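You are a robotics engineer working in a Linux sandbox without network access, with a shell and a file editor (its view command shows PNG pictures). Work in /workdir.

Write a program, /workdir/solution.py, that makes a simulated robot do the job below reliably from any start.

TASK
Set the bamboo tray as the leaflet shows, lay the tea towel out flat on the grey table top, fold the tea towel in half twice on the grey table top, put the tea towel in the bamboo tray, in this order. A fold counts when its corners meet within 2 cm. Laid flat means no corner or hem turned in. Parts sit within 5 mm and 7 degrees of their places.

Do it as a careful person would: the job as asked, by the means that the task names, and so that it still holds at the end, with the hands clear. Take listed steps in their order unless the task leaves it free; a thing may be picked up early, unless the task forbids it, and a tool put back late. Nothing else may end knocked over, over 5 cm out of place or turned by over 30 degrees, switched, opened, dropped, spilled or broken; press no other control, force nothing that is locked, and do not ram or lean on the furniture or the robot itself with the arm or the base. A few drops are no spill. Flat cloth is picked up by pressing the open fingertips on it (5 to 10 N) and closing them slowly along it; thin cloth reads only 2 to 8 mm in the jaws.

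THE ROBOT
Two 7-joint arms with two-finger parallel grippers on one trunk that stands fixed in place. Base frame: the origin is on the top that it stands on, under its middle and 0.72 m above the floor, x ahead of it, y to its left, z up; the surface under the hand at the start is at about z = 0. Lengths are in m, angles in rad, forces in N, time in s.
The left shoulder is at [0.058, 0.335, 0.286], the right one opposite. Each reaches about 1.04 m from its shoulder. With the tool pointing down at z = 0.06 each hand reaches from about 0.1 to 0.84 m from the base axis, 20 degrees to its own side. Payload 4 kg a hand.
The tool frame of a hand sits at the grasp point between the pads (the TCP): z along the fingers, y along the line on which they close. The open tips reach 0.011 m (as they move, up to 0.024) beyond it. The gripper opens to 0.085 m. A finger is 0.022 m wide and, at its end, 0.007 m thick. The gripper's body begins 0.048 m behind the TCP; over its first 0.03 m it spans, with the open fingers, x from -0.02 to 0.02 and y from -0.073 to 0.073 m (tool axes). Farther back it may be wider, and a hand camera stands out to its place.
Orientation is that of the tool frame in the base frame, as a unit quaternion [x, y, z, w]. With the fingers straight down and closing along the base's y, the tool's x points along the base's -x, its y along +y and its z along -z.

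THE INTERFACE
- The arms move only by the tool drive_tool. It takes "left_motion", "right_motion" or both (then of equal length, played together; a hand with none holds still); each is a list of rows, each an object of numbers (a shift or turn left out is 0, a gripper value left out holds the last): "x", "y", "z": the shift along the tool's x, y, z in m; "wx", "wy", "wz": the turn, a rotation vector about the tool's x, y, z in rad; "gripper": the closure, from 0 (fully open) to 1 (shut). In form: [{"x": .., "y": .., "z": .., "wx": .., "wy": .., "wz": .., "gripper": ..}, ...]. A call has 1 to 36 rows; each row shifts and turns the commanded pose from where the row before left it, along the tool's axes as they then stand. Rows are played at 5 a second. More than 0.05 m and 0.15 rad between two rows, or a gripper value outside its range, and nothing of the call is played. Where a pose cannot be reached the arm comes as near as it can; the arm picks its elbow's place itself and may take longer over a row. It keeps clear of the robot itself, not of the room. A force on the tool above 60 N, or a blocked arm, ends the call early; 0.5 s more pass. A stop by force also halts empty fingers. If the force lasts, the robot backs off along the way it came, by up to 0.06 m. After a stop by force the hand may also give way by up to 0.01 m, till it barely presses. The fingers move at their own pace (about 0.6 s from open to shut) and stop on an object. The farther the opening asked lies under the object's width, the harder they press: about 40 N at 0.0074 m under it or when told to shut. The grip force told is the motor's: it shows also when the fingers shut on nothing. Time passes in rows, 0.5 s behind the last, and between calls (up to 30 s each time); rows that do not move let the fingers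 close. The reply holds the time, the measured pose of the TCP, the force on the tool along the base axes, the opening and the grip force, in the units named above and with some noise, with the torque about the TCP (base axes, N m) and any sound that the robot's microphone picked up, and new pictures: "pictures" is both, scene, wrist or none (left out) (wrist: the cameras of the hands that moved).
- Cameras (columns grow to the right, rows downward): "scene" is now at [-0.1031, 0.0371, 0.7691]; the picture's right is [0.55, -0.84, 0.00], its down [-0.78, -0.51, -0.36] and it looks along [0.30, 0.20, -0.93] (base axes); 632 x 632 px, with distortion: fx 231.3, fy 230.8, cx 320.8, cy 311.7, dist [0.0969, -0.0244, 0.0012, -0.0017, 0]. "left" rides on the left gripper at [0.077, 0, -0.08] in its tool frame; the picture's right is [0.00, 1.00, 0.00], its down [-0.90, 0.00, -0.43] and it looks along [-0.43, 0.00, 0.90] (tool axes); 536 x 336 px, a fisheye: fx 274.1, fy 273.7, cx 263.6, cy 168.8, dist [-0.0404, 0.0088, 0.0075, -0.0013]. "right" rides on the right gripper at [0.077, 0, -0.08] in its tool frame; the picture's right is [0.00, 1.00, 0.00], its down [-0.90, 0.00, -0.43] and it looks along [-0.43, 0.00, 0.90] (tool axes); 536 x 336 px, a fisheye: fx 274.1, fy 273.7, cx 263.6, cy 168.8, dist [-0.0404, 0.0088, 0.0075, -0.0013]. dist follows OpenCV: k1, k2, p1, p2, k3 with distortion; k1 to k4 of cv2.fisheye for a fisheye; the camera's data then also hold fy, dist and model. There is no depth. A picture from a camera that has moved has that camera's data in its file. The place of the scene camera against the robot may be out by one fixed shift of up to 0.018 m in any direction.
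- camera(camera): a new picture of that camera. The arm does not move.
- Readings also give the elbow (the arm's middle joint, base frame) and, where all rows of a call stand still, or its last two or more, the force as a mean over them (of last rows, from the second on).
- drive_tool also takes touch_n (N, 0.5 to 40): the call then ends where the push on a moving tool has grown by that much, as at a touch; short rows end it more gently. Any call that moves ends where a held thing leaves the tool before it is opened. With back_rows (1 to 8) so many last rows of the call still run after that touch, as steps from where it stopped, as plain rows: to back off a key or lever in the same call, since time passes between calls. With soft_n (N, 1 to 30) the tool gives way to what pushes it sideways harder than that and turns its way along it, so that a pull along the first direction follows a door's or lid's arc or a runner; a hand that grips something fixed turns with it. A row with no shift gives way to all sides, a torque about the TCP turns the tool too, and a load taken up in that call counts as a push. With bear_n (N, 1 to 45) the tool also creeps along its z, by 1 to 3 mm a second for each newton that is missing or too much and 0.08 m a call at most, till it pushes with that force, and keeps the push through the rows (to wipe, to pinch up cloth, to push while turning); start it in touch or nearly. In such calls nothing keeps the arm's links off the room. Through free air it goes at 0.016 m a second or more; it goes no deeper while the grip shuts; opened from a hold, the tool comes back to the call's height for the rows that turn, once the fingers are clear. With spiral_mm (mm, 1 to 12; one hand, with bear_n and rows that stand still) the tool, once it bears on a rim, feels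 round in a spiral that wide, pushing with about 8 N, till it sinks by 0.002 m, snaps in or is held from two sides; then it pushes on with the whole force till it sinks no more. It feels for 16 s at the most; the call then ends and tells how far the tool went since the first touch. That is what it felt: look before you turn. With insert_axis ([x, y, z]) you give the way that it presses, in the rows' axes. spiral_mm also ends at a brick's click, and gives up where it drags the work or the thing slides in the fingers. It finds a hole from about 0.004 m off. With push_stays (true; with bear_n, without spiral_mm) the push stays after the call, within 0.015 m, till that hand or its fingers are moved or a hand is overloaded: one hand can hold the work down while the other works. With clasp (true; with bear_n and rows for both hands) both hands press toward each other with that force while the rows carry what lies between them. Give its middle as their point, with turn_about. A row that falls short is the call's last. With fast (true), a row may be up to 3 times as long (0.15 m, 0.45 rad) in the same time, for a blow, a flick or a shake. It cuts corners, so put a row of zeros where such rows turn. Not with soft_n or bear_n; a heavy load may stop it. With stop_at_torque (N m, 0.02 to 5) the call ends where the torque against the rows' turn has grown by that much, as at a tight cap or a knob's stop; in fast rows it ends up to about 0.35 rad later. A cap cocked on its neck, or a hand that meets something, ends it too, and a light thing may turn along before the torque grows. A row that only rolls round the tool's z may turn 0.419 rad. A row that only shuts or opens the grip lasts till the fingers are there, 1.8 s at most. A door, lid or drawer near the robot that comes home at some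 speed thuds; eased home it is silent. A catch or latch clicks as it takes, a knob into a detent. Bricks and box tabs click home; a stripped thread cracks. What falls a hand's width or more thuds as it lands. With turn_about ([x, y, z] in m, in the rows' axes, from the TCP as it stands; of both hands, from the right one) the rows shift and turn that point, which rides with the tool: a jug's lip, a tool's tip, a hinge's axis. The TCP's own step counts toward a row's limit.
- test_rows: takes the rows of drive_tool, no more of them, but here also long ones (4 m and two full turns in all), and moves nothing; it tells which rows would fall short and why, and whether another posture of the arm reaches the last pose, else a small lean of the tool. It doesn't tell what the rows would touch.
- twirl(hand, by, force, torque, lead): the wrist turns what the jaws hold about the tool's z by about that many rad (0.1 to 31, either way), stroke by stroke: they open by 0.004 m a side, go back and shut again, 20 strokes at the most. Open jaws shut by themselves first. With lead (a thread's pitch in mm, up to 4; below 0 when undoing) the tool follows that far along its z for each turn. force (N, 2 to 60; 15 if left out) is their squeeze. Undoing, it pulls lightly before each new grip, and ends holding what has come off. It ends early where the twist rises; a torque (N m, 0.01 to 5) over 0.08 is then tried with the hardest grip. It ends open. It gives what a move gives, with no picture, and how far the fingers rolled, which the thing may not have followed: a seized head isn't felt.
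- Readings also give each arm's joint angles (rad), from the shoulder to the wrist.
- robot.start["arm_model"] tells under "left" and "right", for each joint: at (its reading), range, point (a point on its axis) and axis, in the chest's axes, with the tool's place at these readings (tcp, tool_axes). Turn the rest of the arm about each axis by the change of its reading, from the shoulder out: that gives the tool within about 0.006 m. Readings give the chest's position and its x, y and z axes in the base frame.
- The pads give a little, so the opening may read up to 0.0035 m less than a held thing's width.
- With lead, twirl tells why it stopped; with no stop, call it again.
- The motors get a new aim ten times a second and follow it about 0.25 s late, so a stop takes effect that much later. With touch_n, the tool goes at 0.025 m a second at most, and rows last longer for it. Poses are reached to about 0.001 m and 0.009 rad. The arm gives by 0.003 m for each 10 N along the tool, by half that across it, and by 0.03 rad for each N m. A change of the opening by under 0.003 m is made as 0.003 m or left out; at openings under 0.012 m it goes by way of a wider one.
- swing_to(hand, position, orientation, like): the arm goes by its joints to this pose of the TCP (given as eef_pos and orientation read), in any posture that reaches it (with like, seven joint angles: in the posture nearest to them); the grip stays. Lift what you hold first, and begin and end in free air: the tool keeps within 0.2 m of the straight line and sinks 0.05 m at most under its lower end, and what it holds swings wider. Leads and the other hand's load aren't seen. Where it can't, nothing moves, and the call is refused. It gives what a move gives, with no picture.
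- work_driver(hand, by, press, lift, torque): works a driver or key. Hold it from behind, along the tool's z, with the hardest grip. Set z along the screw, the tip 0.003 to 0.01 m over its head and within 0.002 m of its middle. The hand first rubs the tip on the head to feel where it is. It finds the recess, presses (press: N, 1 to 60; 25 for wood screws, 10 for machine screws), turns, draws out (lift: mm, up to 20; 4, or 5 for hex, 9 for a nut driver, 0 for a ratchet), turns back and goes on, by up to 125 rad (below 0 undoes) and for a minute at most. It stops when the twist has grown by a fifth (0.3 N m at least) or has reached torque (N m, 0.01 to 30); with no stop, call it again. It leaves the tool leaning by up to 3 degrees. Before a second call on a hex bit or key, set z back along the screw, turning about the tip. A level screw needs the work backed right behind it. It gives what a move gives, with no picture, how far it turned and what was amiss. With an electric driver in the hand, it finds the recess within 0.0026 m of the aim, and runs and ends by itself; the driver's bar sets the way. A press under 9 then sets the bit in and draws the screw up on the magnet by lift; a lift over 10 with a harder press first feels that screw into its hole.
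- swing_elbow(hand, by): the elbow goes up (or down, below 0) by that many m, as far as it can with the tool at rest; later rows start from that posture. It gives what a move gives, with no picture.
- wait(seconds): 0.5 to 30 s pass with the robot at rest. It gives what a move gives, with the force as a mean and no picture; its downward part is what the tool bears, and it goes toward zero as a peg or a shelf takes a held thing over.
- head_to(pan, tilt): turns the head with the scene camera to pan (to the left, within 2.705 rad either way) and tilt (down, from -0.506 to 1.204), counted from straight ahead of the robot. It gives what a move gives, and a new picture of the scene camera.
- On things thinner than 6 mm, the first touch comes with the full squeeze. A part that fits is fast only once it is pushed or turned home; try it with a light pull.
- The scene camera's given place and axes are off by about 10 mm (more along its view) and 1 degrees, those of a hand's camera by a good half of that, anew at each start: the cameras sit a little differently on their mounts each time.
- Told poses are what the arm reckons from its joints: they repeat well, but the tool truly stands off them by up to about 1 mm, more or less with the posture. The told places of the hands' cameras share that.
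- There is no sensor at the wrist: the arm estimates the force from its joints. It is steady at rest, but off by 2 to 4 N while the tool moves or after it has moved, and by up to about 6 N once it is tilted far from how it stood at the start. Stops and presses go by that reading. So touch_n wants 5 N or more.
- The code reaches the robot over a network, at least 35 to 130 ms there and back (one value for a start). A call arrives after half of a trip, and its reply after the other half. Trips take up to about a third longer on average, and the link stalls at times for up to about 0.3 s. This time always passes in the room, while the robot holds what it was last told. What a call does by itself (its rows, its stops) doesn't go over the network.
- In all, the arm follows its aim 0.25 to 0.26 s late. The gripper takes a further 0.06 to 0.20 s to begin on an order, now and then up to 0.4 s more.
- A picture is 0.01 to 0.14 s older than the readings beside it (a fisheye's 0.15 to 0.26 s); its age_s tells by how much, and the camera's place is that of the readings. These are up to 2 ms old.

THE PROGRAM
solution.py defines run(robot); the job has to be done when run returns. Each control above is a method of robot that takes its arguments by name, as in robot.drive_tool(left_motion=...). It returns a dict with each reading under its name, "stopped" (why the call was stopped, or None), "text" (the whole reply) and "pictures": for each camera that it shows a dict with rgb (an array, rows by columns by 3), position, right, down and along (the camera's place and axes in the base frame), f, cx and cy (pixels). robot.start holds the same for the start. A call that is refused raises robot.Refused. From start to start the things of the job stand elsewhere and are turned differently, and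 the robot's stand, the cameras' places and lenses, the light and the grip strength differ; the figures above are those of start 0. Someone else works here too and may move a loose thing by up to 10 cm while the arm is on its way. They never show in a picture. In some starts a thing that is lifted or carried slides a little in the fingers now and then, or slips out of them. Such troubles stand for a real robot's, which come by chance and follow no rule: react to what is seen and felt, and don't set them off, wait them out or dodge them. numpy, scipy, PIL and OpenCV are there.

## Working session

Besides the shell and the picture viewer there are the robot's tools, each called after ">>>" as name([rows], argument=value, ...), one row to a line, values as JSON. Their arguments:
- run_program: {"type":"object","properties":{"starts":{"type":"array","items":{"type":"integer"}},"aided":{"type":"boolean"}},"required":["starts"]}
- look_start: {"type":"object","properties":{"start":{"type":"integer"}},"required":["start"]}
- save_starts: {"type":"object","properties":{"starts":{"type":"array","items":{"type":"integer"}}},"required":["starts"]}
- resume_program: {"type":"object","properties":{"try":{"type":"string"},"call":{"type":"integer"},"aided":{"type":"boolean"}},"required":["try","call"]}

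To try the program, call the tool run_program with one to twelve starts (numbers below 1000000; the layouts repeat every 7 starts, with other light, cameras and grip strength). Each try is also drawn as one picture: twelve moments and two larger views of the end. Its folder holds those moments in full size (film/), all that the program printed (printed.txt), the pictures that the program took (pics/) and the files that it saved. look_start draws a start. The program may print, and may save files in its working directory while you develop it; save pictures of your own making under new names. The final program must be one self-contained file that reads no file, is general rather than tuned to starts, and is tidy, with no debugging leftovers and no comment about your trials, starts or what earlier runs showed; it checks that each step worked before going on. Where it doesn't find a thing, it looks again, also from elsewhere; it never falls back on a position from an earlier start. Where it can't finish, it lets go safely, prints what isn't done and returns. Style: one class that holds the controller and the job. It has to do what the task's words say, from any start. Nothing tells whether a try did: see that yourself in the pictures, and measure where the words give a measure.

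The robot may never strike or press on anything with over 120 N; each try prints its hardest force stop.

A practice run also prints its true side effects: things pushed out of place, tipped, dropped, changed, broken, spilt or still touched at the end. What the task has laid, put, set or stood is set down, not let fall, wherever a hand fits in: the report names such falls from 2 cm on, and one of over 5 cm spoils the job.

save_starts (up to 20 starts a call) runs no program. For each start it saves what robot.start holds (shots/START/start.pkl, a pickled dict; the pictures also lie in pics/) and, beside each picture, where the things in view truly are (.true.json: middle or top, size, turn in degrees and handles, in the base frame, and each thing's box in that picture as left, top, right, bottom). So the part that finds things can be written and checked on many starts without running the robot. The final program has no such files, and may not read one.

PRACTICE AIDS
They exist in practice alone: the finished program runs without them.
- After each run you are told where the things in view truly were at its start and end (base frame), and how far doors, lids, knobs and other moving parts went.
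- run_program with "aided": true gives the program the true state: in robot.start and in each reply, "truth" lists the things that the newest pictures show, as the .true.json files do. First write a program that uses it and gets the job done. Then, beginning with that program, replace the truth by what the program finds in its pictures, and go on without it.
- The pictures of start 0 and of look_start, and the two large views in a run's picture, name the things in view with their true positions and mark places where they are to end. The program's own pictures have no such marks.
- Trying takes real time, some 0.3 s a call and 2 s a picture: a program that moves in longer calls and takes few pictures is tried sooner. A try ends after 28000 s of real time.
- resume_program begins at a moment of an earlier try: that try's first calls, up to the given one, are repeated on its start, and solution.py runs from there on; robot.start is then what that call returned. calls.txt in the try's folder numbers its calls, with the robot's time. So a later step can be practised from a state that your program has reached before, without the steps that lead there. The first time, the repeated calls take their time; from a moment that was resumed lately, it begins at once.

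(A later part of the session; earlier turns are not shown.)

```bash
cd /workdir; cat src/50_cloth*
```

```text
    # ------------------------------------------------------------------ seeing the towel

    def towel_map(self, view, centre, half, z=0.003):
        """The table round the centre from above: its points, their redness and their brightness."""
        points = self.grid(centre, half, self.PIXEL)
        colours = np.log((self.sample(view, self.lifted(points, z)) + 10) / (self.table_colour(view) + 10))
        red = ndimage.gaussian_filter(np.minimum(colours @ [1, -2.5, 1.5], colours @ [1, -1, 0]), 0.8)
        smooth = ndimage.gaussian_filter(np.nan_to_num(red), 1)
        peaks = (smooth == ndimage.maximum_filter(smooth, 9)) & (smooth > 0.3)
        if peaks.sum() < 3:
            return None
        level = np.percentile(red[peaks & np.isfinite(red)], 70)
        weights = np.maximum(smooth - 0.45 * level, 0)
        sums = [ndimage.uniform_filter(weights * part, 7) for part in (points[..., 0], points[..., 1], 1)]
        peaks &= smooth > 0.55 * level
        towel = dict(points=points, red=red, light=colours[..., 0],
                     dots=np.column_stack([part[peaks] / sums[2][peaks] for part in sums[:2]]))
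        self.trace_stripes(towel)
        towel["lattice"] = self.lattice(towel)
        return towel

    def map_values(self, towel, layer, points):
        columns, rows = np.moveaxis((points - towel["points"][0, 0]) / self.PIXEL, -1, 0)
        return ndimage.map_coordinates(towel[layer], [rows, columns], order=1, cval=np.nan)

    def trace_stripes(self, towel):
        """Adds to the map the four stripes of each crossing, which of them end at a hem, and the towel's area."""
        dots, radii = towel["dots"], np.arange(0.0, 0.062, 0.001)
        fan = self.heading(np.radians(np.arange(0, 360, 4)))
        rays = self.map_values(towel, "red", dots[:, None, None] + fan[:, None] * radii[:, None])
        lines = np.nan_to_num(rays[..., 10:30]).clip(0, 0.2).sum(-1).reshape(-1, 2, 45).sum(1)
        first = lines.argmax(1)
        across = first[:, None] + np.arange(16, 30)
        second = first + 16 + np.take_along_axis(lines, across % 45, 1).argmax(1)
        picks = np.column_stack([first, second, first + 45, second + 45]) % 90
        ways, rays = fan[picks], np.take_along_axis(rays, picks[..., None], 1)
        limit = max(0.03, 0.5 * np.percentile(np.nan_to_num(rays[..., 20]), 65))
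        lengths = radii[np.argmax(~(rays > limit) | (radii == radii[-1]), -1)]

        ends = dots[:, None] + ways * lengths[..., None]
        patch = self.grid(np.zeros(2), 0.008, 0.004).reshape(-1, 2)
        beyond = self.map_values(towel, "red", (ends + 0.016 * ways)[:, :, None] + patch).max(-1)
        free = (lengths > 0.007) & (lengths < 0.033) & (beyond < 1.2 * limit)
        owners, outward = np.nonzero(free)[0], ways[free]
        offsets = dots[owners] - dots[owners, None]
        beside = (np.abs(np.linalg.norm(offsets, axis=-1) - self.PITCH) < 0.01) & (outward @ outward.T > 0.85) \
            & (np.abs((offsets * outward).sum(-1)) < 0.016) & (np.abs(lengths[free] - lengths[free][:, None]) < 0.008)
        hems = np.full(free.shape, -1)
        hems[free] = connected_components(beside, directed=False)[1]

        near = np.linalg.norm(towel["points"][:, :, None] - dots, axis=-1).min(-1) < 0.06
        stripes = ndimage.binary_opening(near & (towel["red"] > limit))
        apart = ndimage.distance_transform_edt(~stripes) * self.PIXEL > 0.025
        area = ndimage.binary_fill_holes(ndimage.distance_transform_edt(~apart) * self.PIXEL > 0.025)
        towel.update(ways=ways, lengths=lengths, hems=hems, stripes=stripes, area=area)

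    def hem_points(self, towel, inset, aside):
        """For each stripe that ends at a hem: a point inset from it, the way out, and the hem's number.

        Fourth comes how many stripes show on both hems of the corner that the stripe is next to, if any;
        there the point lies aside from the other hem.
        """
        hems = towel["hems"]
        counts = np.bincount(hems.ravel() + 1)[hems + 1] * (hems >= 0)
        dots, arms = np.nonzero(counts > 1)
        ahead, beside = (towel["ways"] * ((counts > 1) * (towel["lengths"] - by))[..., None] for by in (inset, aside))
        points = towel["dots"][dots] + ahead[dots, arms] + beside[dots, arms - 1] + beside[dots, arms - 3]
        corners = np.minimum(counts[dots, arms], np.maximum(counts[dots, arms - 1], counts[dots, arms - 3]))
        return points, towel["ways"][dots, arms], hems[dots, arms], corners

    def rim_points(self, towel):
        """Points a little inside the towel's outline."""
        outline = max(self.outlines(ndimage.binary_erosion(towel["area"], iterations=6)), key=len, default=None)
        return np.zeros((0, 2)) if outline is None else towel["points"][outline[::5, 0, 1], outline[::5, 0, 0]]

    def towel_axes(self, towel):
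        """Unit vectors along the stripes: the first near the table edge's direction, the second pointing inward."""
        turns = np.exp(4j * (self.bearing(towel["ways"]) - self.edge[0]))
        return self.heading(self.edge[0] + np.angle(turns.sum()) / 4 + np.array([0, np.pi / 2]))

    def lattice(self, towel):
        """The top layer's crossings as an array, in their order along the towel's axes; NaN where one doesn't show."""
        dots, axes = towel["dots"], self.towel_axes(towel)
        drooping = self.on_table(dots)[:, 1] < 0.002
        queue = [np.linalg.norm(dots - dots.mean(0), axis=1).argmin()]
        cells = {queue[0]: (0, 0)}
        for dot in queue:
            for step in ((1, 0), (0, 1), (-1, 0), (0, -1)):
                way = step @ axes + towel["ways"][dot, np.argmax(towel["ways"][dot] @ (step @ axes))]
                gaps = np.linalg.norm(dots - dots[dot] - self.PITCH * way / np.linalg.norm(way), axis=1)
                if gaps.min() < 0.009 and gaps.argmin() not in cells and not drooping[gaps.argmin()]:
                    cells[gaps.argmin()] = np.add(cells[dot], step)
                    queue.append(gaps.argmin())
        cells = np.array(list(cells.values()))
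        lattice = np.full((*np.ptp(cells, axis=0) + 1, 2), np.nan)
        lattice[tuple((cells - cells.min(0)).T)] = dots[queue]
        return lattice

    def lattice_point(self, lattice, cell):
        """Where the cloth lies at these lattice coordinates, going by the crossings near them."""
        cells = np.argwhere(np.isfinite(lattice[..., 0]))
        weights = 1 / (0.5 + np.linalg.norm(cells - cell, axis=1)[:, None]) ** 2
        terms = np.column_stack([np.ones(len(cells)), cells - cell])
        return np.linalg.lstsq(terms * weights, lattice[tuple(cells.T)] * weights, rcond=None)[0][0]

    def stripe_ends(self, towel, axis, end):
        """How far the stripes run on beyond the lattice's low (0) or high (1) end of this axis, in any layer."""
        rows = np.moveaxis(towel["lattice"], axis, 0)[::1 - 2 * end]
        outer, inner = (np.array([self.lattice_point(rows, (row, k)) for k in range(rows.shape[1])]) for row in (0, 1))
        ways, radii = self.heading(self.bearing(outer - inner))[:, None], np.arange(0, 0.07, 0.001)
        rays = np.max([self.map_values(towel, "red", outer[:, None] + ways * radii[:, None] + self.turned(ways, np.pi / 2) * aside)
                       for aside in np.linspace(-0.012, 0.012, 7)], axis=0)
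        red = rays > 0.5 * np.nanmedian(self.map_values(towel, "red", (outer + inner) / 2))
        return radii[np.argmin(ndimage.grey_closing(red, (1, 7)) & (radii < radii[-1]), 1)]

    def margins(self, towel):
        """How far the hems lie beyond the outer crossings: for each of the towel's axes, backward and forward."""
        return np.array([[np.median(self.stripe_ends(towel, axis, end)) for end in (0, 1)] for axis in (0, 1)])

    def towel_corners(self, towel, margins):
        """The corners of the top layer, indexed by the low (0) or high (1) end of each of the towel's axes."""
        lattice = towel["lattice"]
        cells = margins / self.PITCH * [-1, 1] + np.outer(np.subtract(lattice.shape[:2], 1), [0, 1])
        return np.array([[self.lattice_point(lattice, (x, y)) for y in cells[1]] for x in cells[0]])

    def lies_open(self, towel):
        """Whether nearly all crossings show in their lattice."""
        shown = np.isfinite(towel["lattice"][..., 0])
        return sorted(shown.shape) == sorted(self.LATTICE) and shown.sum() >= shown.size - 2

    def turned_in(self, towel):
        """How much is missing from the open towel's hems or corners where that is most."""
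        margins = self.margins(towel)
        missing = [margins[axis, end] - self.stripe_ends(towel, axis, end).min() for axis, end in np.ndindex(2, 2)]
        missing += list(self.PITCH - margins.sum(1))
        corners, steps = self.towel_corners(towel, margins).reshape(4, 2), np.arange(-0.012, 0.03, 0.001)
        for corner, inward in zip(corners, np.array([[1, 1], [1, -1], [-1, 1], [-1, -1]]) @ self.towel_axes(towel)):
            line = corner + np.outer(steps, inward)
            light, red = (self.map_values(towel, layer, line) for layer in ("light", "red"))
            missing.append(steps[np.argmax((light > light[:4].mean() + 0.08) | (red > 0.15) | (steps == steps[-1]))])
        self.note('missing',np.array(missing)*1e3)
        return max(missing)

    def towel_bounds(self, towel):
        """The towel's axes, and the least and the greatest coordinates along them that any layer reaches."""
        axes = self.towel_axes(towel)
        return axes, *np.percentile(towel["points"][towel["stripes"]] @ axes.T, (0.2, 99.8), axis=0)

    def outer_corner(self, towel, ends):
        """The corner of the outline round all layers, at the low (0) or high (1) end of each of the towel's axes."""
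        ways = self.towel_axes(towel) * (2 * np.array(ends) - 1)[:, None]
        places = towel["points"][towel["stripes"]] @ ways.T
        near = np.linalg.norm(places - places[places.sum(1).argmax()], axis=1) < 0.06
        return np.percentile(places[near], 99, axis=0) @ ways

    def is_folded(self, towel, size, corners):
        """Whether the folded towel has this size, and its layers meet at these corners (ends: top layer's margins)."""
        if towel is None or min(towel["lattice"].shape[:2]) < 3:
            return False
        _, low, high = self.towel_bounds(towel)
        gaps = [self.stripe_ends(towel, axis, ends[axis])[-ends[1 - axis]] - margins[axis]
                for ends, margins in corners.items() for axis in (0, 1)]
        self.note('folded', (high - low - size) * 1e3, np.array(gaps) * 1e3, towel['lattice'].shape)
        return np.abs(high - low - size).max() < 0.024 and np.abs(gaps).max() < 0.02
```

```bash
cd /workdir; cat src/55_spread*
```

```text
    # ------------------------------------------------------------------ spreading the towel

    def park(self, *hands):
        """Takes the hands up and out of the way."""
        spots = {"left": self.over(0.68, 0.34, 0.33), "right": self.over(-0.08, -0.26, 0.3, -60)}
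        ways = {}
        for hand in hands:
            pose = self.here(hand)
            ways[hand] = [self.reachable(hand, self.pose(pose, max(pose[2], 0.2), pose[3], pose[4:])), spots[hand]]
        self.follow(ways, opening=0.085)
        for hand in hands:
            if abs(self.state[hand + "_joint angles"][2]) > 0.9:
                self.swing(hand, spots[hand])

    def see_towel(self):
        """The map of the free part of the table, or None if the towel doesn't show there."""
        middle = self.spot(0.31, 0.2)
        if self.on_table(self.here("left"))[0] < 0.6 or self.here("left")[2] < 0.3:
            self.park("left")
        self.rise("right", 0.15)
        self.move("right", self.viewpoint("right", self.lifted(middle, 0), 0.36, self.edge[0]), opening=0.085)
        return self.towel_map(self.look("right"), middle, 0.34)

    def can_pinch(self, hand, point, yaw):
        pose = self.reachable(hand, self.pose(point, 0.024, yaw), level=True)
        points = self.hand_points(pose, self.PINCH)
        off_board = np.abs(self.turned(points[points[:, 2] < 0.01, :2] - self.board[:2], -self.board[2])) > self.BOARD + 0.005
        return off_board.any(1).all() and self.clearance(points) > 0.006 and self.posture(hand, pose) is not None

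    def pinch(self, poses, opening):
        """Presses the open fingertips on the cloth and closes them slowly along it; False if a hand has none."""
        def at(*heights):
            return {hand: [self.reachable(hand, self.pose(pose, z, pose[3]), level=z < 0.1) for z in heights]
                    for hand, pose in poses.items()}

        self.follow(at(0.2, 0.07, 0.038), opening=opening)
        self.follow(at(self.tip_reach(opening) + 0.004), step=0.004, touch_n=5)
        closing = [{"gripper": self.closure(width)} for width in np.linspace(opening, 0, 1 + round(opening / 0.0095))[1:]]
        self.drive({hand: [{}] * 3 + closing + [{}] for hand in poses}, bear_n=8)
        self.follow({hand: [self.raised(self.here(hand), 0.008)] for hand in poses})
        if all(self.has_cloth(hand) for hand in poses):
            return True
        self.let_go(list(poses))
        return False

    def has_cloth(self, hand):
        return 0.0012 < self.width(hand) < 0.03

    def let_go(self, hands, opening=0.04):
        """Opens the fingers a little and draws them back along their length."""
        self.set_opening(hands, opening, rows=2)
        self.follow({hand: [self.here(hand) - np.r_[0.05 * self.tool_axes(self.here(hand))[:, 2], 0, 0, 0]]
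                     for hand in hands}, step=0.02)

    def comb_out(self, hands, forward):
        """Lets go of a hem just above the table; the rear fingers brush its pinched parts forward and press them flat."""
        starts = {hand: self.here(hand) for hand in hands}
        tips = {hand: pose[:2] + self.tip_reach(0) * self.tool_axes(pose)[:2, 2] for hand, pose in starts.items()}

        def at(ahead, more=0.0):
            return {hand: [self.reachable(hand, self.pose(tips[hand] + ahead * forward, pose[2] + more, pose[3]), level=True)]
                    for hand, pose in starts.items()}

        self.set_opening(hands, 0.03, rows=3)
        self.follow(at(0.032), step=0.01)
        self.drive({hand: [{}] * 6 for hand in hands}, bear_n=8)
        self.follow(at(0.032, 0.05), step=0.02)

    def iron(self, corner, outward, z=0.0):
        """Holds the cloth with one fingertip and strokes the other out over the corner, which opens and flattens it."""
        anchor = corner - 0.088 * outward
        reach = self.bearing(anchor - self.foot("right"))
        yaw = reach + self.wrap(2 * (self.bearing(outward) + np.pi / 2 - reach)) / 2
        lean = self.reachable("right", self.pose(anchor + 0.04 * outward, 0.02, yaw), level=True)[4:]

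        def at(width, z):
            rise = np.interp(width, (0.05, 0.057, 0.072, 0.08), (0, self.RISE, self.RISE / 2, 0))
            pose = self.pose(anchor, 0, yaw, lean + np.arcsin(rise / width) * outward)
            _, sideways, down = self.tool_axes(pose).T
            sideways = sideways * np.sign(sideways[:2] @ outward)
            return np.r_[self.lifted(anchor, z) + (width / 2 + 0.0035) * sideways - self.tip_reach(width) * down, pose[3:]]

        self.move("right", self.reachable("right", at(0.03, 0.07)), at(0.03, z + 0.008), opening=0.03)
        self.drive({"right": [{}] * 7}, bear_n=6)
        z = self.here("right")[2] - at(0.03, 0)[2]
        self.move("right", *(at(width, z) for width in np.linspace(0.03, 0.085, 17)[1:]), opening=0.085, gradually=True, bear_n=6)
        self.rise("right", 0.08)

    def iron_corners(self, towel):
        corners, axes = self.towel_corners(towel, self.margins(towel)), self.towel_axes(towel)
        for ends in ((1, 0), (1, 1), (0, 1), (0, 0)):
            self.iron(corners[ends], (2 * np.array(ends) - 1) @ axes / np.sqrt(2))

    def trail(self, hand):
        """Lays the towel that hangs from one hand across the free table, so that it trails behind the hand."""
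        pose = self.here(hand)
        way = [(0.15, 0.02, 0.41), (0.18, 0.05, 0.36), (0.31, 0.21, 0.2), (0.42, 0.36, 0.036)]
        way = [self.pose(pose, max(pose[2], 0.3), pose[3], pose[4:])] + [self.over(*place, -37) for place in way]
        self.move(hand, *(self.reachable(hand, pose, level=pose[2] < 0.1) for pose in way), step=0.03)
        self.let_go([hand], 0.03)

    def search_towel(self):
        """The map of the towel, wherever it lies on the table."""
        self.park("right")
        self.rise("left", 0.25)
        for along, inward in ((0.89, 0.4), (0.85, 0.15), (0.6, 0.25), (0.85, 0.6), (0.3, 0.3), (0.1, 0.3)):
            target = self.spot(along, inward)
            towel = self.towel_map(self.look_at("left", self.lifted(target, 0), 0.27, self.edge[0]), target, 0.3)
            if towel is not None and len(towel["dots"]) > 5:
                return towel
        raise RuntimeError("the tea towel was not found")

    def draw_out(self, towel, held):
        """Takes the towel by its plainest corner, or else far from where it was held, and trails it across the table."""
        middle = towel["dots"].mean(0)
        grips = [(0.1 * corner, point, self.bearing(way) - np.pi / 2)
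                 for point, way, _, corner in zip(*self.hem_points(towel, 0.018, 0.018)) if corner > 2]
        grips += [(0.5 * min(np.linalg.norm(point - place) for place in held or [middle]), point, self.bearing(middle - point))
                  for point in self.rim_points(towel)]
        for _, point, yaw in sorted(grips, key=lambda grip: -grip[0] - 0.02 * self.random.random()):
            yaw += np.pi * (abs(self.wrap(yaw - self.bearing(point - self.foot("left")))) > 2.7)
            if self.can_pinch("left", point, yaw):
                break
        else:
            raise RuntimeError("the tea towel lies out of reach")
        self.note('draw',self.on_table(point))
        self.park("right")
        if self.pinch({"left": self.pose(point, 0, yaw)}, self.PINCH):
            along, inward = self.on_table(middle)
            way = [self.pose(point, 0.1, yaw), self.pose((point + middle) / 2, 0.3, yaw)]
            if along > 0.5:
                way += [self.over(along - 0.02, inward - 0.05, 0.48, -37), self.over(along - 0.07, 0.18, 0.49, -37)]
            self.move("left", *(self.reachable("left", pose) for pose in way + [self.over(0.35, 0.11, 0.49, -37)]))
            self.trail("left")

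    def pair(self, middle, z, direction, span, skew):
        """Poses for both hands on a line through the middle, the left one toward the direction, cameras inward."""
        half = span / 2 * self.heading(direction)
        return {"left": self.reachable("left", self.pose(middle + half, z, direction + np.pi + skew), level=z < 0.1),
                "right": self.reachable("right", self.pose(middle - half, z, direction + skew), level=z < 0.1)}

    def follow_pairs(self, *pairs, **options):
        return self.follow({hand: [pair[hand] for pair in pairs] for hand in HANDS}, **options)

    def choose_grips(self, options):
        """Of the options the best that both hands can pinch, or None.

        An option is a score, the way out of the hem, and for either grip its point and how far the hem runs on beyond it.
        """
        slant = self.edge[0] + np.pi / 4
        for score, way, *grips in sorted(options, key=lambda option: -option[0])[:200]:
            (left, beyond_left), (right, beyond_right) = sorted(grips, key=lambda grip: -grip[0] @ self.heading(slant))
            middle, direction, span = (left + right) / 2, self.bearing(left - right), np.linalg.norm(left - right)
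            direction, skew = slant + self.wrap(direction - slant), 0.45 * (span < 0.225)
            if span > 0.15 and np.all(np.abs(self.on_table([left, right]) - [0.285, 0.225]) < 0.22) and all(
                    self.can_pinch(hand, pose[:2], pose[3])
                    for hand, pose in self.pair(middle, 0.024, direction, span, skew).items()):
                self.note('grips',score,self.on_table(middle),np.degrees(direction-self.edge[0]),span)
                sense = -1 if way @ self.heading(direction + np.pi / 2) > 0 else 1
                return middle, direction, span, skew, sense, (beyond_left, beyond_right)
        return None

    def hem_grips(self, towel, least, trust=0.6):
        """Grips near the ends of the longest stretch of one hem; None if none scores the least.

        A hem may run on unseen to the end of the outline, but that part counts only so far as it is trusted.
        A plain corner is gripped well aside, since a pinch would leave it creased.
        """
        (points, ways, hems, corners), rim = self.hem_points(towel, 0.015, 0), self.rim_points(towel)
        options = []
        for hem in np.unique(hems):
            own, way = points[hems == hem], self.heading(self.bearing(ways[hems == hem].sum(0)))
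            along, middle = self.turned(way, np.pi / 2), own.mean(0)
            seen = np.sort(own @ along)[[0, -1]]
            in_line = rim[np.abs((rim - middle) @ way) < 0.035]
            grips = [(point, 0.02, -0.5 * abs((point - middle) @ way)) for point in in_line]
            for point, corner in zip(own, corners[hems == hem]):
                outward = along * np.sign((point - middle) @ along)
                if corner > 1 and np.all((in_line - point) @ outward < 0.01):
                    grips.append((point - self.ASIDE * outward, self.ASIDE, 0.06))
                elif corner < 2:
                    grips.append((point, 0.02, 0))
            for first, second in combinations(grips, 2):
                stretch = np.sort([first[0] @ along, second[0] @ along])
                length = np.ptp(stretch) + first[1] + second[1]
                unseen = max(seen[0] - stretch[0], 0) + max(stretch[1] - seen[1], 0)
                score = length - (1 - trust) * unseen + first[2] + second[2]
                used = sum(np.linalg.norm(grip[0] - place) < 0.07 for grip in (first, second) for place in self.held)
                if score > least and length < 0.39:
                    options.append((score - 0.02 * used + 0.02 * self.random.random(), way, first[:2], second[:2]))
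        return self.choose_grips(options)

    def diagonal_grips(self, towel):
        """Grips at two opposite corners, or None unless the towel's outline is long enough to reach from one to the other."""
        options = [(np.linalg.norm(first - second), np.zeros(2), (first, 0.02), (second, 0.02))
                   for first, second in combinations(self.rim_points(towel), 2)]
        return self.choose_grips([option for option in options if option[0] > 0.33])

    def sweep(self, end, direction, span, skew, forward, drop):
        """Lays down what hangs so far from both hands, which end about this point; its low hem is first swept back."""
        way = [(drop + 0.035, self.here("left")[2]), (drop + 0.035, drop + 0.015), (drop - 0.055, drop - 0.035), (0, 0.034)]
        if all(self.has_cloth(hand) for hand in HANDS):
            self.follow_pairs(*(self.pair(end - back * forward, z, direction, span, skew) for back, z in way), step=0.025)
        return self.lay_down(forward)

    def lay_out(self, middle, direction, span, skew, sense, beyond):
        """Lifts the towel with both hands, pulls it taut between them and lays it down, turned over, behind them.

        False if it has ended up trailing from one hand.
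        """
        if not self.pinch(self.pair(middle, 0.024, direction, span, skew), self.PINCH):
            return True
        centre, slant = self.spot(0.29, 0.205), self.edge[0] + np.pi / 4
        self.follow_pairs(self.pair(middle, 0.12, direction, span, skew),
                          self.pair((middle + centre) / 2, 0.28, (direction + slant) / 2, span, skew),
                          self.pair(centre, 0.39, slant, span, skew))
        if all(self.has_cloth(hand) for hand in HANDS):
            self.follow_pairs(self.pair(centre, 0.39, slant, 0.44, skew), step=0.002, touch_n=5)
        span = np.linalg.norm(self.here("left")[:2] - self.here("right")[:2]) - 0.006
        self.note('span',span,self.width('left'),self.width('right'),beyond)
        if span + sum(beyond) > 0.395:
            direction, sense, reach, drop = slant, 1, 0.0, 0.21
        elif span + sum(beyond) > 0.315:
            direction, reach, drop = self.edge[0] + np.pi / 2, 0.118, 0.255
        else:
            centre, direction, reach, drop = self.spot(max(0.29, 0.405 - span / 2), 0.205), self.edge[0], 0.157, 0.335
        forward = sense * self.heading(direction + np.pi / 2)
        end = centre + reach * forward + (beyond[1] - beyond[0]) / 2 * self.heading(direction)
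        return self.sweep(end, direction, span, skew, forward, drop)

    def lay_down(self, forward):
        """Ends a move with both hands; False where one has lost its hold, so that the other had to trail the towel."""
        holders = [hand for hand in HANDS if self.has_cloth(hand)]
        if len(holders) == 2 and self.here("left")[2] < 0.05:
            self.comb_out(HANDS, forward)
            return True
        idle = [hand for hand in HANDS if hand not in holders[:1]]
        self.let_go(idle)
        self.park(*idle)
        for hand in holders[:1]:
            self.trail(hand)
        return False

    def lies_ready(self, towel):
        """Whether the towel lies open on the free table, with its long sides across the table's edge."""
        if towel is None or not self.lies_open(towel):
            return False
        along, inward = self.on_table(self.towel_corners(towel, self.margins(towel))).T
        self.note('ready',along,inward)
        return 0.108 < along.min() < along.max() < 0.49 and -0.005 < inward.min() < inward.max() < 0.43 \
            and np.ptp(inward) > np.ptp(along) + 0.04

    def open_up(self, towel, lays):
        """Does the next move toward opening the towel after so many lays since it was trailed; gives the new count."""
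        grips = None
        if towel is None or len(towel["dots"]) <= 5:
            towel = self.search_towel()
        elif lays == 0:
            grips = self.diagonal_grips(towel) or self.hem_grips(towel, 0.2)
        elif lays < 9:
            grips = self.hem_grips(towel, min(0.17 + 0.03 * lays, 0.34), 1 if lays == 1 else 0.6)
        if grips is None:
            self.draw_out(towel, self.held)
        laid = grips is not None and self.lay_out(*grips)
        self.held = [self.here(hand)[:2] for hand in HANDS if self.here(hand)[2] < 0.15]
        return lays + 1 if laid else 0

    def spread_towel(self):
        """Picks the towel up and lays it down till it lies flat; gives its map."""
        lays = 0
        for attempt in range(30):
            towel = self.see_towel()
            if self.lies_ready(towel):
                self.iron_corners(towel)
                towel = self.see_towel()
                if self.lies_ready(towel) and self.turned_in(towel) < 0.011 + 0.0003 * attempt:
                    return towel
            lays = self.open_up(towel, lays)
        raise RuntimeError("the tea towel could not be laid flat")
```

```bash
cd /workdir; cat src/60_fold* src/80_job* dev/c3.py dev/harness.py
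```

```text
    # ------------------------------------------------------------------ folding the towel

    def fold_lengthwise(self, towel, margins):
        """Lifts the towel's long middle line with both hands till the halves hang together, and lays them down."""
        near, far = self.towel_corners(towel, margins).mean(0)
        middle, direction, span = (near + far) / 2, self.bearing(far - near), np.linalg.norm(far - near) - 0.12
        if not self.pinch(self.pair(middle, 0.024, direction, span, 0), 0.055):
            return False
        self.follow_pairs(self.pair(middle, 0.18, direction, span, 0), step=0.02)
        self.sweep(self.spot(0.36, 0.2), self.edge[0] + np.pi / 2, span, 0, self.heading(self.edge[0]), 0.144)
        return True

    def tipped(self, point, z, way, lean):
        """A pose for the right hand, tipped by lean degrees along the way, with the fingers closing along it."""
        return self.pose(point, z, self.bearing(way) - np.pi / 2, np.radians(lean) * way)

    def grip_overhang(self, point, way, opening):
        """Grips all layers where the towel stands out over the table's edge, on the line through this point.

        The lower fingertip feels for the edge and stays close to it while the fingers shut, to scoop up what droops.
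        """
        def at(tips, z, lean, width):
            reach = self.tip_reach(width) * np.sin(np.radians(lean)) - width / 2 * np.cos(np.radians(lean))
            return self.tipped(self.at_edge(point, way, tips - reach), z, way, lean)

        self.rise("right", 0.12)
        self.move("right", at(-0.09, 0.12, 45, opening), at(-0.05, 0.012, 78, opening), opening=opening)
        self.move("right", at(-0.003, 0.0065, 78, opening), step=0.012)
        self.move("right", at(0.007, 0.0065, 78, opening), step=0.002, touch_n=7)
        felt = self.on_table(self.here("right"))[1] - self.on_table(at(0, 0.0065, 78, opening))[1]
        self.note('felt',felt)
        self.move("right", at(felt - 0.002, 0.0065, 78, 0), step=0.0015, opening=0, gradually=True)
        self.set_opening(["right"], 0)
        if self.has_cloth("right"):
            self.move("right", self.raised(self.here("right"), 0.012))
            return True
        self.set_opening(["right"], opening)
        self.move("right", at(-0.05, 0.012, 78, opening), at(-0.09, 0.12, 45, opening))
        return False

    def at_edge(self, point, way, inward):
        """The point, moved along the way till it is so far in from the table's edge."""
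        return point + way * (inward - self.on_table(point)[1]) / (way @ self.heading(self.edge[0] + np.pi / 2))

    def fold_crosswise(self, strip, margins):
        """Draws the strip's end a little over the table's edge, grips it there and takes it to the other end."""
        for _ in range(3):
            across, lengthwise = self.towel_axes(strip)
            near, far = self.strip_corners(strip, margins)
            end, yaw = near + 0.05 * across, self.bearing(-lengthwise)
            start, goal = (self.pose(place + 0.02 * across + 0.06 * lengthwise, 0, yaw)
                           for place in (end, self.at_edge(end, lengthwise, -self.OVERHANG)))
            self.slide(start, [goal], 4)
            strip = self.see_towel()
            if strip is None or min(strip["lattice"].shape[:2]) < 3:
                return
            near, far = self.strip_corners(strip, margins)
            lengthwise = self.heading(self.bearing(far - near))
            across = self.turned(lengthwise, -np.pi / 2)
            end = near + 0.05 * across
            self.note('cross',self.on_table(near),self.on_table(far),self.on_table(end))
            if abs(self.on_table(end)[1] + self.OVERHANG) < 0.006 and self.grip_overhang(end, lengthwise, 0.05):
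                break
        else:
            return
        start = self.here("right")[:2]
        goal = far + 0.05 * across - (0.042 + (start - near) @ lengthwise) * lengthwise
        way = [(0.05, 0.05, 60), (0.23, 0.13, 40), (0.6, 0.18, 15), (0.87, 0.135, 0), (0.95, 0.075, 0), (1, 0.037, 0)]
        self.move("right", *(self.tipped(start + part * (goal - start), z, lengthwise, lean) for part, z, lean in way), step=0.02)
        self.comb_out(["right"], lengthwise)

    def strip_corners(self, strip, margins):
        """The open corners of the once folded towel, as if its near end didn't droop over the table's edge."""
        unseen = (max(self.LATTICE) - strip["lattice"].shape[1]) * self.PITCH
        return self.towel_corners(strip, margins + [[0, 0], [unseen, 0]])[0]

    def stow(self, packet):
        """Turns the packet's open end over the table's edge, grips it there and draws it into the tray's recess."""
        self.find_tray()
        self.park("left")
        axes, low, high = self.towel_bounds(packet)
        middle, inward = (low + high) / 2 @ axes, self.heading(self.edge[0] + np.pi / 2)
        goal = self.spot(0.27, (high - low)[1] / 2 - self.OVERHANG)
        self.slide(self.pose(middle, 0, self.bearing(-axes[1])),
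                   [self.pose((middle + goal) / 2, 0, self.edge[0]), self.pose(goal + 0.03 * inward, 0, self.bearing(inward)),
                    self.pose(goal, 0, self.bearing(inward))], 4)
        packet = self.see_towel()
        if packet is None:
            return
        (across, lengthwise), low, high = self.towel_bounds(packet)
        self.note('stow',self.on_table(low[1]*lengthwise+high[0]*across),high-low)
        if not self.grip_overhang((high[0] - 0.048) * across + low[1] * lengthwise, lengthwise, 0.065):
            return
        start = self.here("right")[:2]
        way = self.heading(self.tray[2])
        line = [(0.115, 0.23, 65), (0.105, 0.175, 65), (0.045, 0.16, 65), (-0.035, 0.105, 62), (-0.063, 0.07, 55),
                (-0.086, 0.04, 45)]
        line = [self.tipped(self.on_tray(self.RECESS + [x, -0.015]), z, way, lean) for x, z, lean in line]
        halfway = self.heading(self.bearing(way + lengthwise))
        if self.move("right", self.tipped(start + 0.015 * lengthwise, 0.08, lengthwise, 70),
                     self.tipped(start + 0.085 * lengthwise, 0.19, lengthwise, 65),
                     self.tipped(self.on_tray(self.RECESS - [0.185, 0.03]), 0.23, halfway, 65), line[0]):
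            self.move("right", *line[1:], step=0.02)
        self.let_go(["right"], 0.025)

    def see_recess(self):
        """The map of the tray's recess, or None unless the towel lies all inside the tray."""
        middle = self.on_tray(self.RECESS)
        self.rise("right", 0.2)
        self.move("right", self.viewpoint("right", self.lifted(middle, 0), 0.28, self.tray[2]), opening=0.085)
        towel = self.towel_map(self.look("right"), middle, 0.24, 0.012)
        if towel is None or not towel["stripes"].any():
            return None
        places = np.abs(self.turned(towel["points"][towel["stripes"]] - self.tray[:2], -self.tray[2]))
        self.note('recess',self.TRAY-np.percentile(places, 99.8, axis=0))
        return towel if np.all(np.percentile(places, 99.8, axis=0) < self.TRAY) else None

    def fold_and_stow(self):
        """Takes the towel from any state through all its steps; False as soon as one has not worked."""
        for _ in range(4):
            towel = self.spread_towel()
            margins = self.margins(towel)
            self.mark('FLAT')
            if self.fold_lengthwise(towel, margins):
                break
        (back, front), (near, far) = margins
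        width, length = self.PITCH * np.sort(self.LATTICE)
        strip = self.see_towel()
        self.mark('FOLD1')
        if not self.is_folded(strip, (width / 2, length), {(0, 0): (front, near), (0, 1): (front, far)}):
            return False
        self.fold_crosswise(strip, margins)
        packet = self.see_towel()
        self.mark('FOLD2')
        if not self.is_folded(packet, (width / 2, length / 2), {(0, 1): (back, near)}):
            return False
        self.stow(packet)
        packet = self.see_recess()
        self.mark('STOWED')
        return self.is_folded(packet, (length / 2, width / 2), {(0, 0): (near, back)})

    # ------------------------------------------------------------------ the job

    def survey(self):
        """Finds the table's edge and the tray, and calibrates both hand cameras on the tray."""
        view = self.look("scene")
        if not (self.spot_tray(view) and self.spot_edge(view)):
            raise RuntimeError("the tray or the table's edge was not found")
        self.move("left", self.raised(self.here("left"), 0.05), self.reachable("left", self.over(0.82, 0.36, 0.34)))
        self.calibrate("right", [(-0.1, 0.02, 0.18, -1.6), (0.04, 0.12, 0.13, -0.8), (-0.09, 0.12, 0.13, 0),
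                                 (0.02, 0.1, 0.13, 0.9), (-0.14, 0.18, 0.2, 1.7)])
        self.move("right", self.over(0.02, -0.08, 0.3, -45))
        self.calibrate("left", [(0.0, 0.0, 0.18, 1.7), (0.08, 0.11, 0.11, 1.0), (-0.02, 0.11, 0.11, 0),
                                (0.12, 0.04, 0.16, -1.2), (-0.06, 0.11, 0.11, -2.2), (-0.14, 0.08, 0.18, -3.0)])
        self.note('CAL',self.tray,self.mounts['left'],self.mounts['right'])

    def set_tray(self):
        self.search_parts("cup", self.spot(0.3, 0.14))
        for name in self.PARTS:
            self.set_part(name)

    def clear_table(self):
        """Measures the table's edge and slides the empty board out of the way; gives where it lay."""
        self.move("left", self.raised(self.here("left"), 0.05), self.reachable("left", self.over(0.75, 0.33, 0.3)))
        views = [self.look_at("right", self.lifted(self.spot(along, 0.08), 0), 0.22, self.edge[0] + 1.5) for along in (0.2, 0.4)]
        if not self.fit_edge(views):
            raise RuntimeError("the table's edge could not be measured")
        home = self.board = self.find_board(self.spot(0.28, 0.14))
        self.note('edge',self.edge,home)
        self.move_board(np.r_[self.spot(-0.01, 0.125), self.edge[0]])
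        return home

    def put_away_towel(self):
        for _ in range(4):
            self.draw_out(self.search_towel(), [])
            if self.fold_and_stow():
                return
        raise RuntimeError("the tea towel could not be folded neatly and stowed")

    def do_job(self):
        self.survey()
        self.set_tray()
        home = self.clear_table()
        self.robot.towel = True; self.mark('TRAYDONE')
        self.put_away_towel()
        self.board = self.find_board(self.board)
        self.move_board(home)
        self.park("right")
def dogs(j,t):
    c=np.array(j.robot.truth['tea towel']['own_corners']); I=j.towel_corners(t,j.margins(t)).reshape(4,2); ax=j.towel_axes(t); out={}
    for i,s in zip(I,np.array([[-1,-1],[-1,1],[1,-1],[1,1]])):
        k=np.linalg.norm(c[:,:2]-i,axis=1).argmin(); d=s@ax/2**.5
        out[int(k)]=dict(c=i,d=d,tip=(i-c[k,:2])@d,side=(i-c[k,:2])@j.turned(d,np.pi/2),z=c[k,2],g=any(np.linalg.norm(h-i)<0.09 for h in j.held))
    return out
def dtxt(D): return ' '.join(f"{k}{'*' if D[k]['g'] else ':'}{D[k]['tip']*1e3:.0f}/{D[k]['side']*1e3:.0f}/z{D[k]['z']*1e3:.0f}" for k in sorted(D))
def flatten(j,r,limit):
    t0=j.state['time_s']; lays=0; rng=np.random.default_rng(int(time.time()*1e6)%2**31)
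    while True:
        t=j.see_towel(); late=j.state['time_s']>t0+limit
        if j.lies_ready(t):
            log('NOTE X open',r.n,dtxt(dogs(j,t)))
            j.RISE=rng.choice([0,0.012]); j.iron_corners(t); t=j.see_towel()
            if j.lies_ready(t):
                D=dogs(j,t); log('NOTE X iron',j.RISE,r.n,dtxt(D),'seen %.0f'%(j.turned_in(t)*1e3))
                if late or max(d['tip'] for d in D.values())<0.012: return t
            else: log('NOTE X iron lost',j.RISE,r.n)
        else: log('NOTE X shut',r.n,r.truth['tea towel']['lies_open'])
        if late: return None
        lays=j.open_up(t,lays)
def run(robot):
    r=Spy(robot); j=r.job=TeaTrayJob(r); j.survey()
    try: j.set_tray()
    except RuntimeError as e: log('NOTE X tray',e); return
    j.clear_table(); r.towel=True; j.draw_out(j.search_towel(),[]); j.held=[j.here('left')[:2]]
    t=flatten(j,r,300)
    if t is None: return
    m=j.margins(t); rep(j,'FLAT'); j.fold_lengthwise(t,m); s=j.see_towel(); rep(j,'FOLD1')
    j.fold_crosswise(s,m); p=j.see_towel(); rep(j,'FOLD2'); j.RISE=0.012
    j.iron(j.outer_corner(p,(0,1)),[-1,1]@j.towel_axes(p)/2**.5,0.006); p=j.see_towel(); rep(j,'IRON2')
    j.OVERHANG=0.03; j.stow(p); j.see_recess(); rep(j,'STOWED')

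import pickle, time
U=np.array([1,1])/2**.5; V=np.array([-1,1])/2**.5
def uv(p): p=np.asarray(p,float); return np.stack([p[...,:2]@U,p[...,:2]@V],-1)
def uvz(p): p=np.asarray(p,float); return np.concatenate([uv(p),p[...,2:3]],-1)
def xy(u,v): return u*U+v*V
def Y(a): return np.radians(a+45)
def P(u,v,z,yaw,lean=0,toward=0): return TeaTrayJob.pose(xy(u,v),z,Y(yaw),np.radians(lean)*TeaTrayJob.heading(Y(toward)))
def r3(a,n=3): return np.round(np.asarray(a,float),n).tolist()
LOG=open('log.txt','w')
def log(*a): print(*a,file=LOG,flush=True)
class Spy:
    """logs calls and saves pictures with their truth"""
    def __init__(s,robot):
        s._r=robot; s.Refused=robot.Refused; s.n=0; s.truth={t['name']:t for t in robot.start.get('truth',[])}; s.last=robot.start
        s.start=dict(robot.start); s.start.setdefault('arm_model',ARM); s.job=None; s.t0=time.time()
        pickle.dump(s.start,open('start.pkl','wb'))
    def __getattr__(s,name):
        f=getattr(s._r,name)
        def g(**k):
            s.n+=1
            try: r=f(**k)
            except s.Refused as e: log(s.n,name,'REFUSED',e); raise
            if r.get('pictures'):
                s.truth={t['name']:t for t in r.get('truth',[])}
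                for c,pic in r['pictures'].items():
                    pickle.dump(dict(pic=pic,cam=c,truth=r.get('truth'),state={k:v for k,v in s.last.items() if k not in('pictures','truth','arm_model','text')},mount={k:v.copy() for k,v in s.job.mounts.items()},edge=s.job.edge,tray=s.job.tray),open(f'p{s.n:04d}_{c}.pkl','wb'))
                t=s.truth.get('tea towel')
                log(s.n,name,k.get('camera'),*(['towel',r3(uvz(t['own_corners'])),t['lies_open'],t['top_z']] if t and s.towel else []))
            if 'left_eef_pos' in r and name!='test_rows':
                s.last=r
                hs=[h for h in HANDS if h+'_motion' in k or k.get('hand')==h]
                if name!='camera':
                  log(s.n,name,'t%.0f/%.0f'%(r['time_s'],time.time()-s.t0),{a:b for a,b in k.items() if 'motion' not in a and a not in('position','orientation','like','hand')} or '',
                    *[f"{h[0]}{r3(uvz(r[h+'_eef_pos']),4)} w{r[h+'_width']} F{r[h+'_wrist_force']} q{r3(r[h+'_joint angles'],1)}" for h in hs],(r['stopped'] or '')[:150],
                    *[l[:140] for l in r['text'].split('\n') if ('sound' in l or 'short' in l or 'heard' in l or 'spiral' in l)])
            return r
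        return g
    towel=False
ARM={'left': {'at': [-0.3831, 0.41539, 0.44942, 1.47061, -0.18186, 1.29748, -2.29197], 'range': [[-3.05433, 3.05433], [-2.19911, 2.19911], [-3.05433, 3.05433], [0.03491, 2.53073], [-3.05433, 3.05433], [-2.04204, 2.04204], [-3.05433, 3.05433]], 'point': [[0.06, 0.33, -0.1283], [0.058, 0.335, 0.0], [0.1343, 0.3726, 0.1925], [0.2176, 0.4, 0.3839], [0.3547, 0.5462, 0.3265], [0.4223, 0.6226, 0.2979], [0.4222, 0.6226, 0.1304]], 'axis': [[0.0, 0.0, -1.0], [-0.3738, 0.9275, 0.0], [0.3743, 0.1508, 0.915], [-0.7054, 0.6868, 0.1753], [0.6364, 0.7226, -0.2701], [-0.7502, 0.6612, 0.0013], [-0.0011, 0.0007, -1.0]], 'slides': [False, False, False, False, False, False, False], 'tcp': [0.4221, 0.6227, -0.0116], 'tool_axes': [[-1.0, 0.0012, 0.0011], [0.0012, 1.0, 0.0007], [-0.0011, 0.0007, -1.0]]}, 'right': {'at': [0.89989, 0.48293, 0.01361, 1.36886, -0.00628, 1.2877, 2.25531], 'range': [[-3.05433, 3.05433], [-2.19911, 2.19911], [-3.05433, 3.05433], [0.03491, 2.53073], [-3.05433, 3.05433], [-2.04204, 2.04204], [-3.05433, 3.05433]], 'point': [[0.06, -0.33, -0.1283], [0.0642, -0.3333, 0.0], [0.1299, -0.2608, 0.1864], [0.1857, -0.1803, 0.3726], [0.3075, -0.0211, 0.3148], [0.3717, 0.0578, 0.2855], [0.3718, 0.0582, 0.118]], 'axis': [[0.0, 0.0, 1.0], [-0.7832, 0.6217, 0.0], [-0.2887, -0.3637, -0.8857], [-0.7757, 0.6311, -0.0063], [-0.6078, -0.7442, 0.2772], [-0.7746, 0.6325, -0.0003], [-0.0017, -0.0016, 1.0]], 'slides': [False, False, False, False, False, False, False], 'tcp': [0.3721, 0.0584, -0.024], 'tool_axes': [[-1.0, 0.0002, -0.0017], [0.0002, 1.0, 0.0016], [0.0017, 0.0016, -1.0]]}}
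def tw(r,cam='scene'):
    r.towel=True; r.camera(camera=cam); t=r.truth.get('tea towel')
    return None if t is None else np.array(t['own_corners'])
def look(j,h):
    j.robot.towel=True; j.state=j.robot.wait(seconds=0.5); j.robot.camera(camera=h)
def pinch(j,ps,op=0.04,force=7):
    j.follow({h:[np.r_[p[:2],0.07,p[3:]],np.r_[p[:2],0.034,p[3:]]] for h,p in ps.items()},opening=op)
    for h,p in ps.items():
        j.move(h,np.r_[p[:2],0.01,p[3:]],step=0.004,touch_n=5)
        j.drive({h:[dict(gripper=float(g)) for g in np.linspace(j.closure(op),1,6)[1:]]+[{}]},bear_n=force)
def cp(j,h,c,i,k,m,along=0.02,inw=0.015,flip=False):
    """pinch pose at corner i, hem toward k, other hem toward m"""
    a=c[k,:2]-c[i,:2]; a/=np.linalg.norm(a); b=np.array([-a[1],a[0]]); b*=np.sign(b@(c[m,:2]-c[i,:2]))
    yaw=j.bearing(a if a@U>0 else -a)
    return j.reachable(h,j.pose(c[i,:2]+along*a+inw*b,0.025,yaw))
def hp(j,h,corner,a,body,along=0.02,inw=0.013,pref=0):
    """pinch pose: corner, hem direction a, a point on the body side"""
    a=a[:2]/np.linalg.norm(a[:2]); b=np.array([-a[1],a[0]]); b*=np.sign(b@(body[:2]-corner[:2]))
    yaw=j.bearing(a)+(np.pi if h=='left' else 0)*0+pref
    return j.reachable(h,j.pose(corner[:2]+along*a+inw*b,0.025,yaw))
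def lay(j,drop,vend,uc=0.305,travel=None):
    L,R=HANDS; r=j.robot; a,b=j.here(L),j.here(R); d=a[:2]-b[:2]; span=np.linalg.norm(d); rot=j.wrap(Y(0)-j.bearing(d))
    yl,yr=a[3]+rot,b[3]+rot; v0=vend-(travel or drop+0.06)
    def at(v,z,span): return {L:j.reachable(L,j.pose(xy(uc+span/2,v),z,yl)),R:j.reachable(R,j.pose(xy(uc-span/2,v),z,yr))}
    def go(ps,**k): return j.follow({h:[p[h] for p in ps] for h in HANDS},**k)
    go([{L:j.raised(a,0.08),R:j.raised(b,0.08)},at(v0,drop+0.04,span-0.01)])
    go([at(v0,drop+0.04,span+0.1)],step=0.002,touch_n=5)
    span=np.linalg.norm(j.here(L)[:2]-j.here(R)[:2])-0.006; log('span',span); tw(r)
    go([at(v0+0.03,drop+0.01,span),at(v0+0.3*(vend-v0),0.85*drop,span),at(v0+0.7*(vend-v0),0.4*drop,span),at(vend,0.034,span)],step=0.03)
    tw(r); j.set_opening([L,R],0.04)
    j.follow({L:[j.raised(j.here(L),0.06),P(0.55,-0.08,0.25,0)],R:[j.raised(j.here(R),0.06),P(0.3,-0.13,0.3,0)]},opening=0.085)
    look(j,R); return tw(r)
def pinch2(j,ps,op=0.024,force=8):
    j.follow({h:[np.r_[p[:2],0.07,p[3:]],np.r_[p[:2],0.036,p[3:]]] for h,p in ps.items()},opening=op)
    j.follow({h:[np.r_[p[:2],0.029,p[3:]]] for h,p in ps.items()},step=0.004,touch_n=5)
    j.drive({h:[{},{},{}]+[dict(gripper=float(g)) for g in np.linspace(j.closure(op),1,5)[1:]]+[{}] for h in ps},bear_n=force)
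    if min(j.width(h) for h in ps)<0.0006: raise SystemExit('missed')
def tc(j,h):
    look(j,h); return np.array(j.robot.truth['tea towel']['own_corners'])
def fold(j,ends,H,lean,zend=0.034):
    S={h:j.here(h) for h in ends}; ways={}
    for h,e in ends.items():
        s=S[h]; d=e-s[:2]; n=d/np.linalg.norm(d)
        ways[h]=[j.reachable(h,j.pose(s[:2]+d*t,zend+H*z,s[3],-n*np.radians(lean)*k)) for t,z,k in [(0.1,0.25,0),(0.3,0.8,0),(0.5,1,0.3),(0.75,0.75,0.7),(0.93,0.3,1),(1,0,1)]]
    j.follow(ways,step=0.02); tw(j.robot)
    j.set_opening(list(ends),0.025,2)
    j.follow({h:[j.here(h)+np.r_[-0.045*j.tool_axes(j.here(h))[:,2],0,0,0]] for h in ends},step=0.02)
def lay3(j,drop,end,way,travel):
    """lays along table yaw `way`, the hands' middle ending at end (u,v)"""
    L,R=HANDS; r=j.robot; a,b=j.here(L),j.here(R); d=a[:2]-b[:2]; span=np.linalg.norm(d)
    n=j.heading(Y(way)); t=j.heading(Y(90 if way==0 else 0)); rot=j.wrap(j.bearing(t)-j.bearing(d)); yl,yr=a[3]+rot,b[3]+rot; e=xy(*end)
    def at(k,z,span): c=e-n*travel*(1-k); return {L:j.reachable(L,j.pose(c+t*span/2,z,yl)),R:j.reachable(R,j.pose(c-t*span/2,z,yr))}
    def go(ps,**k): return j.follow({h:[p[h] for p in ps] for h in HANDS},**k)
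    go([{L:j.raised(a,0.08),R:j.raised(b,0.08)},at(0.4,drop+0.04,span-0.01),at(0,drop+0.04,span-0.01)])
    go([at(0,drop+0.04,span+0.1)],step=0.002,touch_n=5)
    span=np.linalg.norm(j.here(L)[:2]-j.here(R)[:2])-0.006; log('span',span); tw(r)
    go([at(0.1,drop+0.01,span),at(0.3,0.85*drop,span),at(0.5,0.63*drop,span),at(0.7,0.4*drop,span),at(1,0.034,span)],step=0.03)
    j.set_opening([L,R],0.04)
    j.follow({h:[j.raised(j.here(h),0.08)] for h in HANDS})
    return tw(r)
def restore(j,state):
    j.mounts={k:np.array(v) for k,v in state['mount'].items()}; j.edge=np.array(state['edge']); j.tray=np.array(state['tray']); j.placed=list(j.PARTS); j.robot.towel=True; j.board=np.r_[j.spot(-0.01,0.125),j.edge[0]]
def rep(j,tag):
    t=j.robot.truth.get('tea towel')
    if not t: log('NOTE REP',tag,'unseen'); return
    c=uvz(t['own_corners']); d=lambda a,b:np.linalg.norm(c[a]-c[b])
    s=' '.join(f"{a}{b}:{(c[b]-c[a])[0]*1e3:.0f}/{(c[b]-c[a])[1]*1e3:.0f}|{d(a,b)*1e3:.0f}" for a in range(4) for b in range(a+1,4) if d(a,b)<0.12)
    log('NOTE REP',tag,j.robot.n,s,'z',np.round(c[:,2]*1e3).astype(int).tolist(),t['lies_open'],t['top_z'])
def stage(j,tag,ends):
    out=[]
    for h in HANDS:
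        v=j.look(h); t=j.towel_map(v,j.here(h)[:2],0.16,0.006); d=uv(t['dots']); e=ends[h]
        d=d[(np.abs(np.abs(d[:,1]-e[1])-0.06)<0.025)]; out.append(h[0]+str(np.sort(np.round((d[:,0]-e[0])*1e3).astype(int)).tolist()))
    c=uvz(j.robot.truth['tea towel']['own_corners']); k={h:np.argsort(np.abs(c[:,1]-ends[h][1]))[:2] for h in HANDS}
    log('NOTE',tag,j.robot.n,*out,*[h[0]+str(np.round((c[np.sort(k[h])]-np.r_[ends[h],0])*1e3).astype(int).tolist()) for h in HANDS])
```

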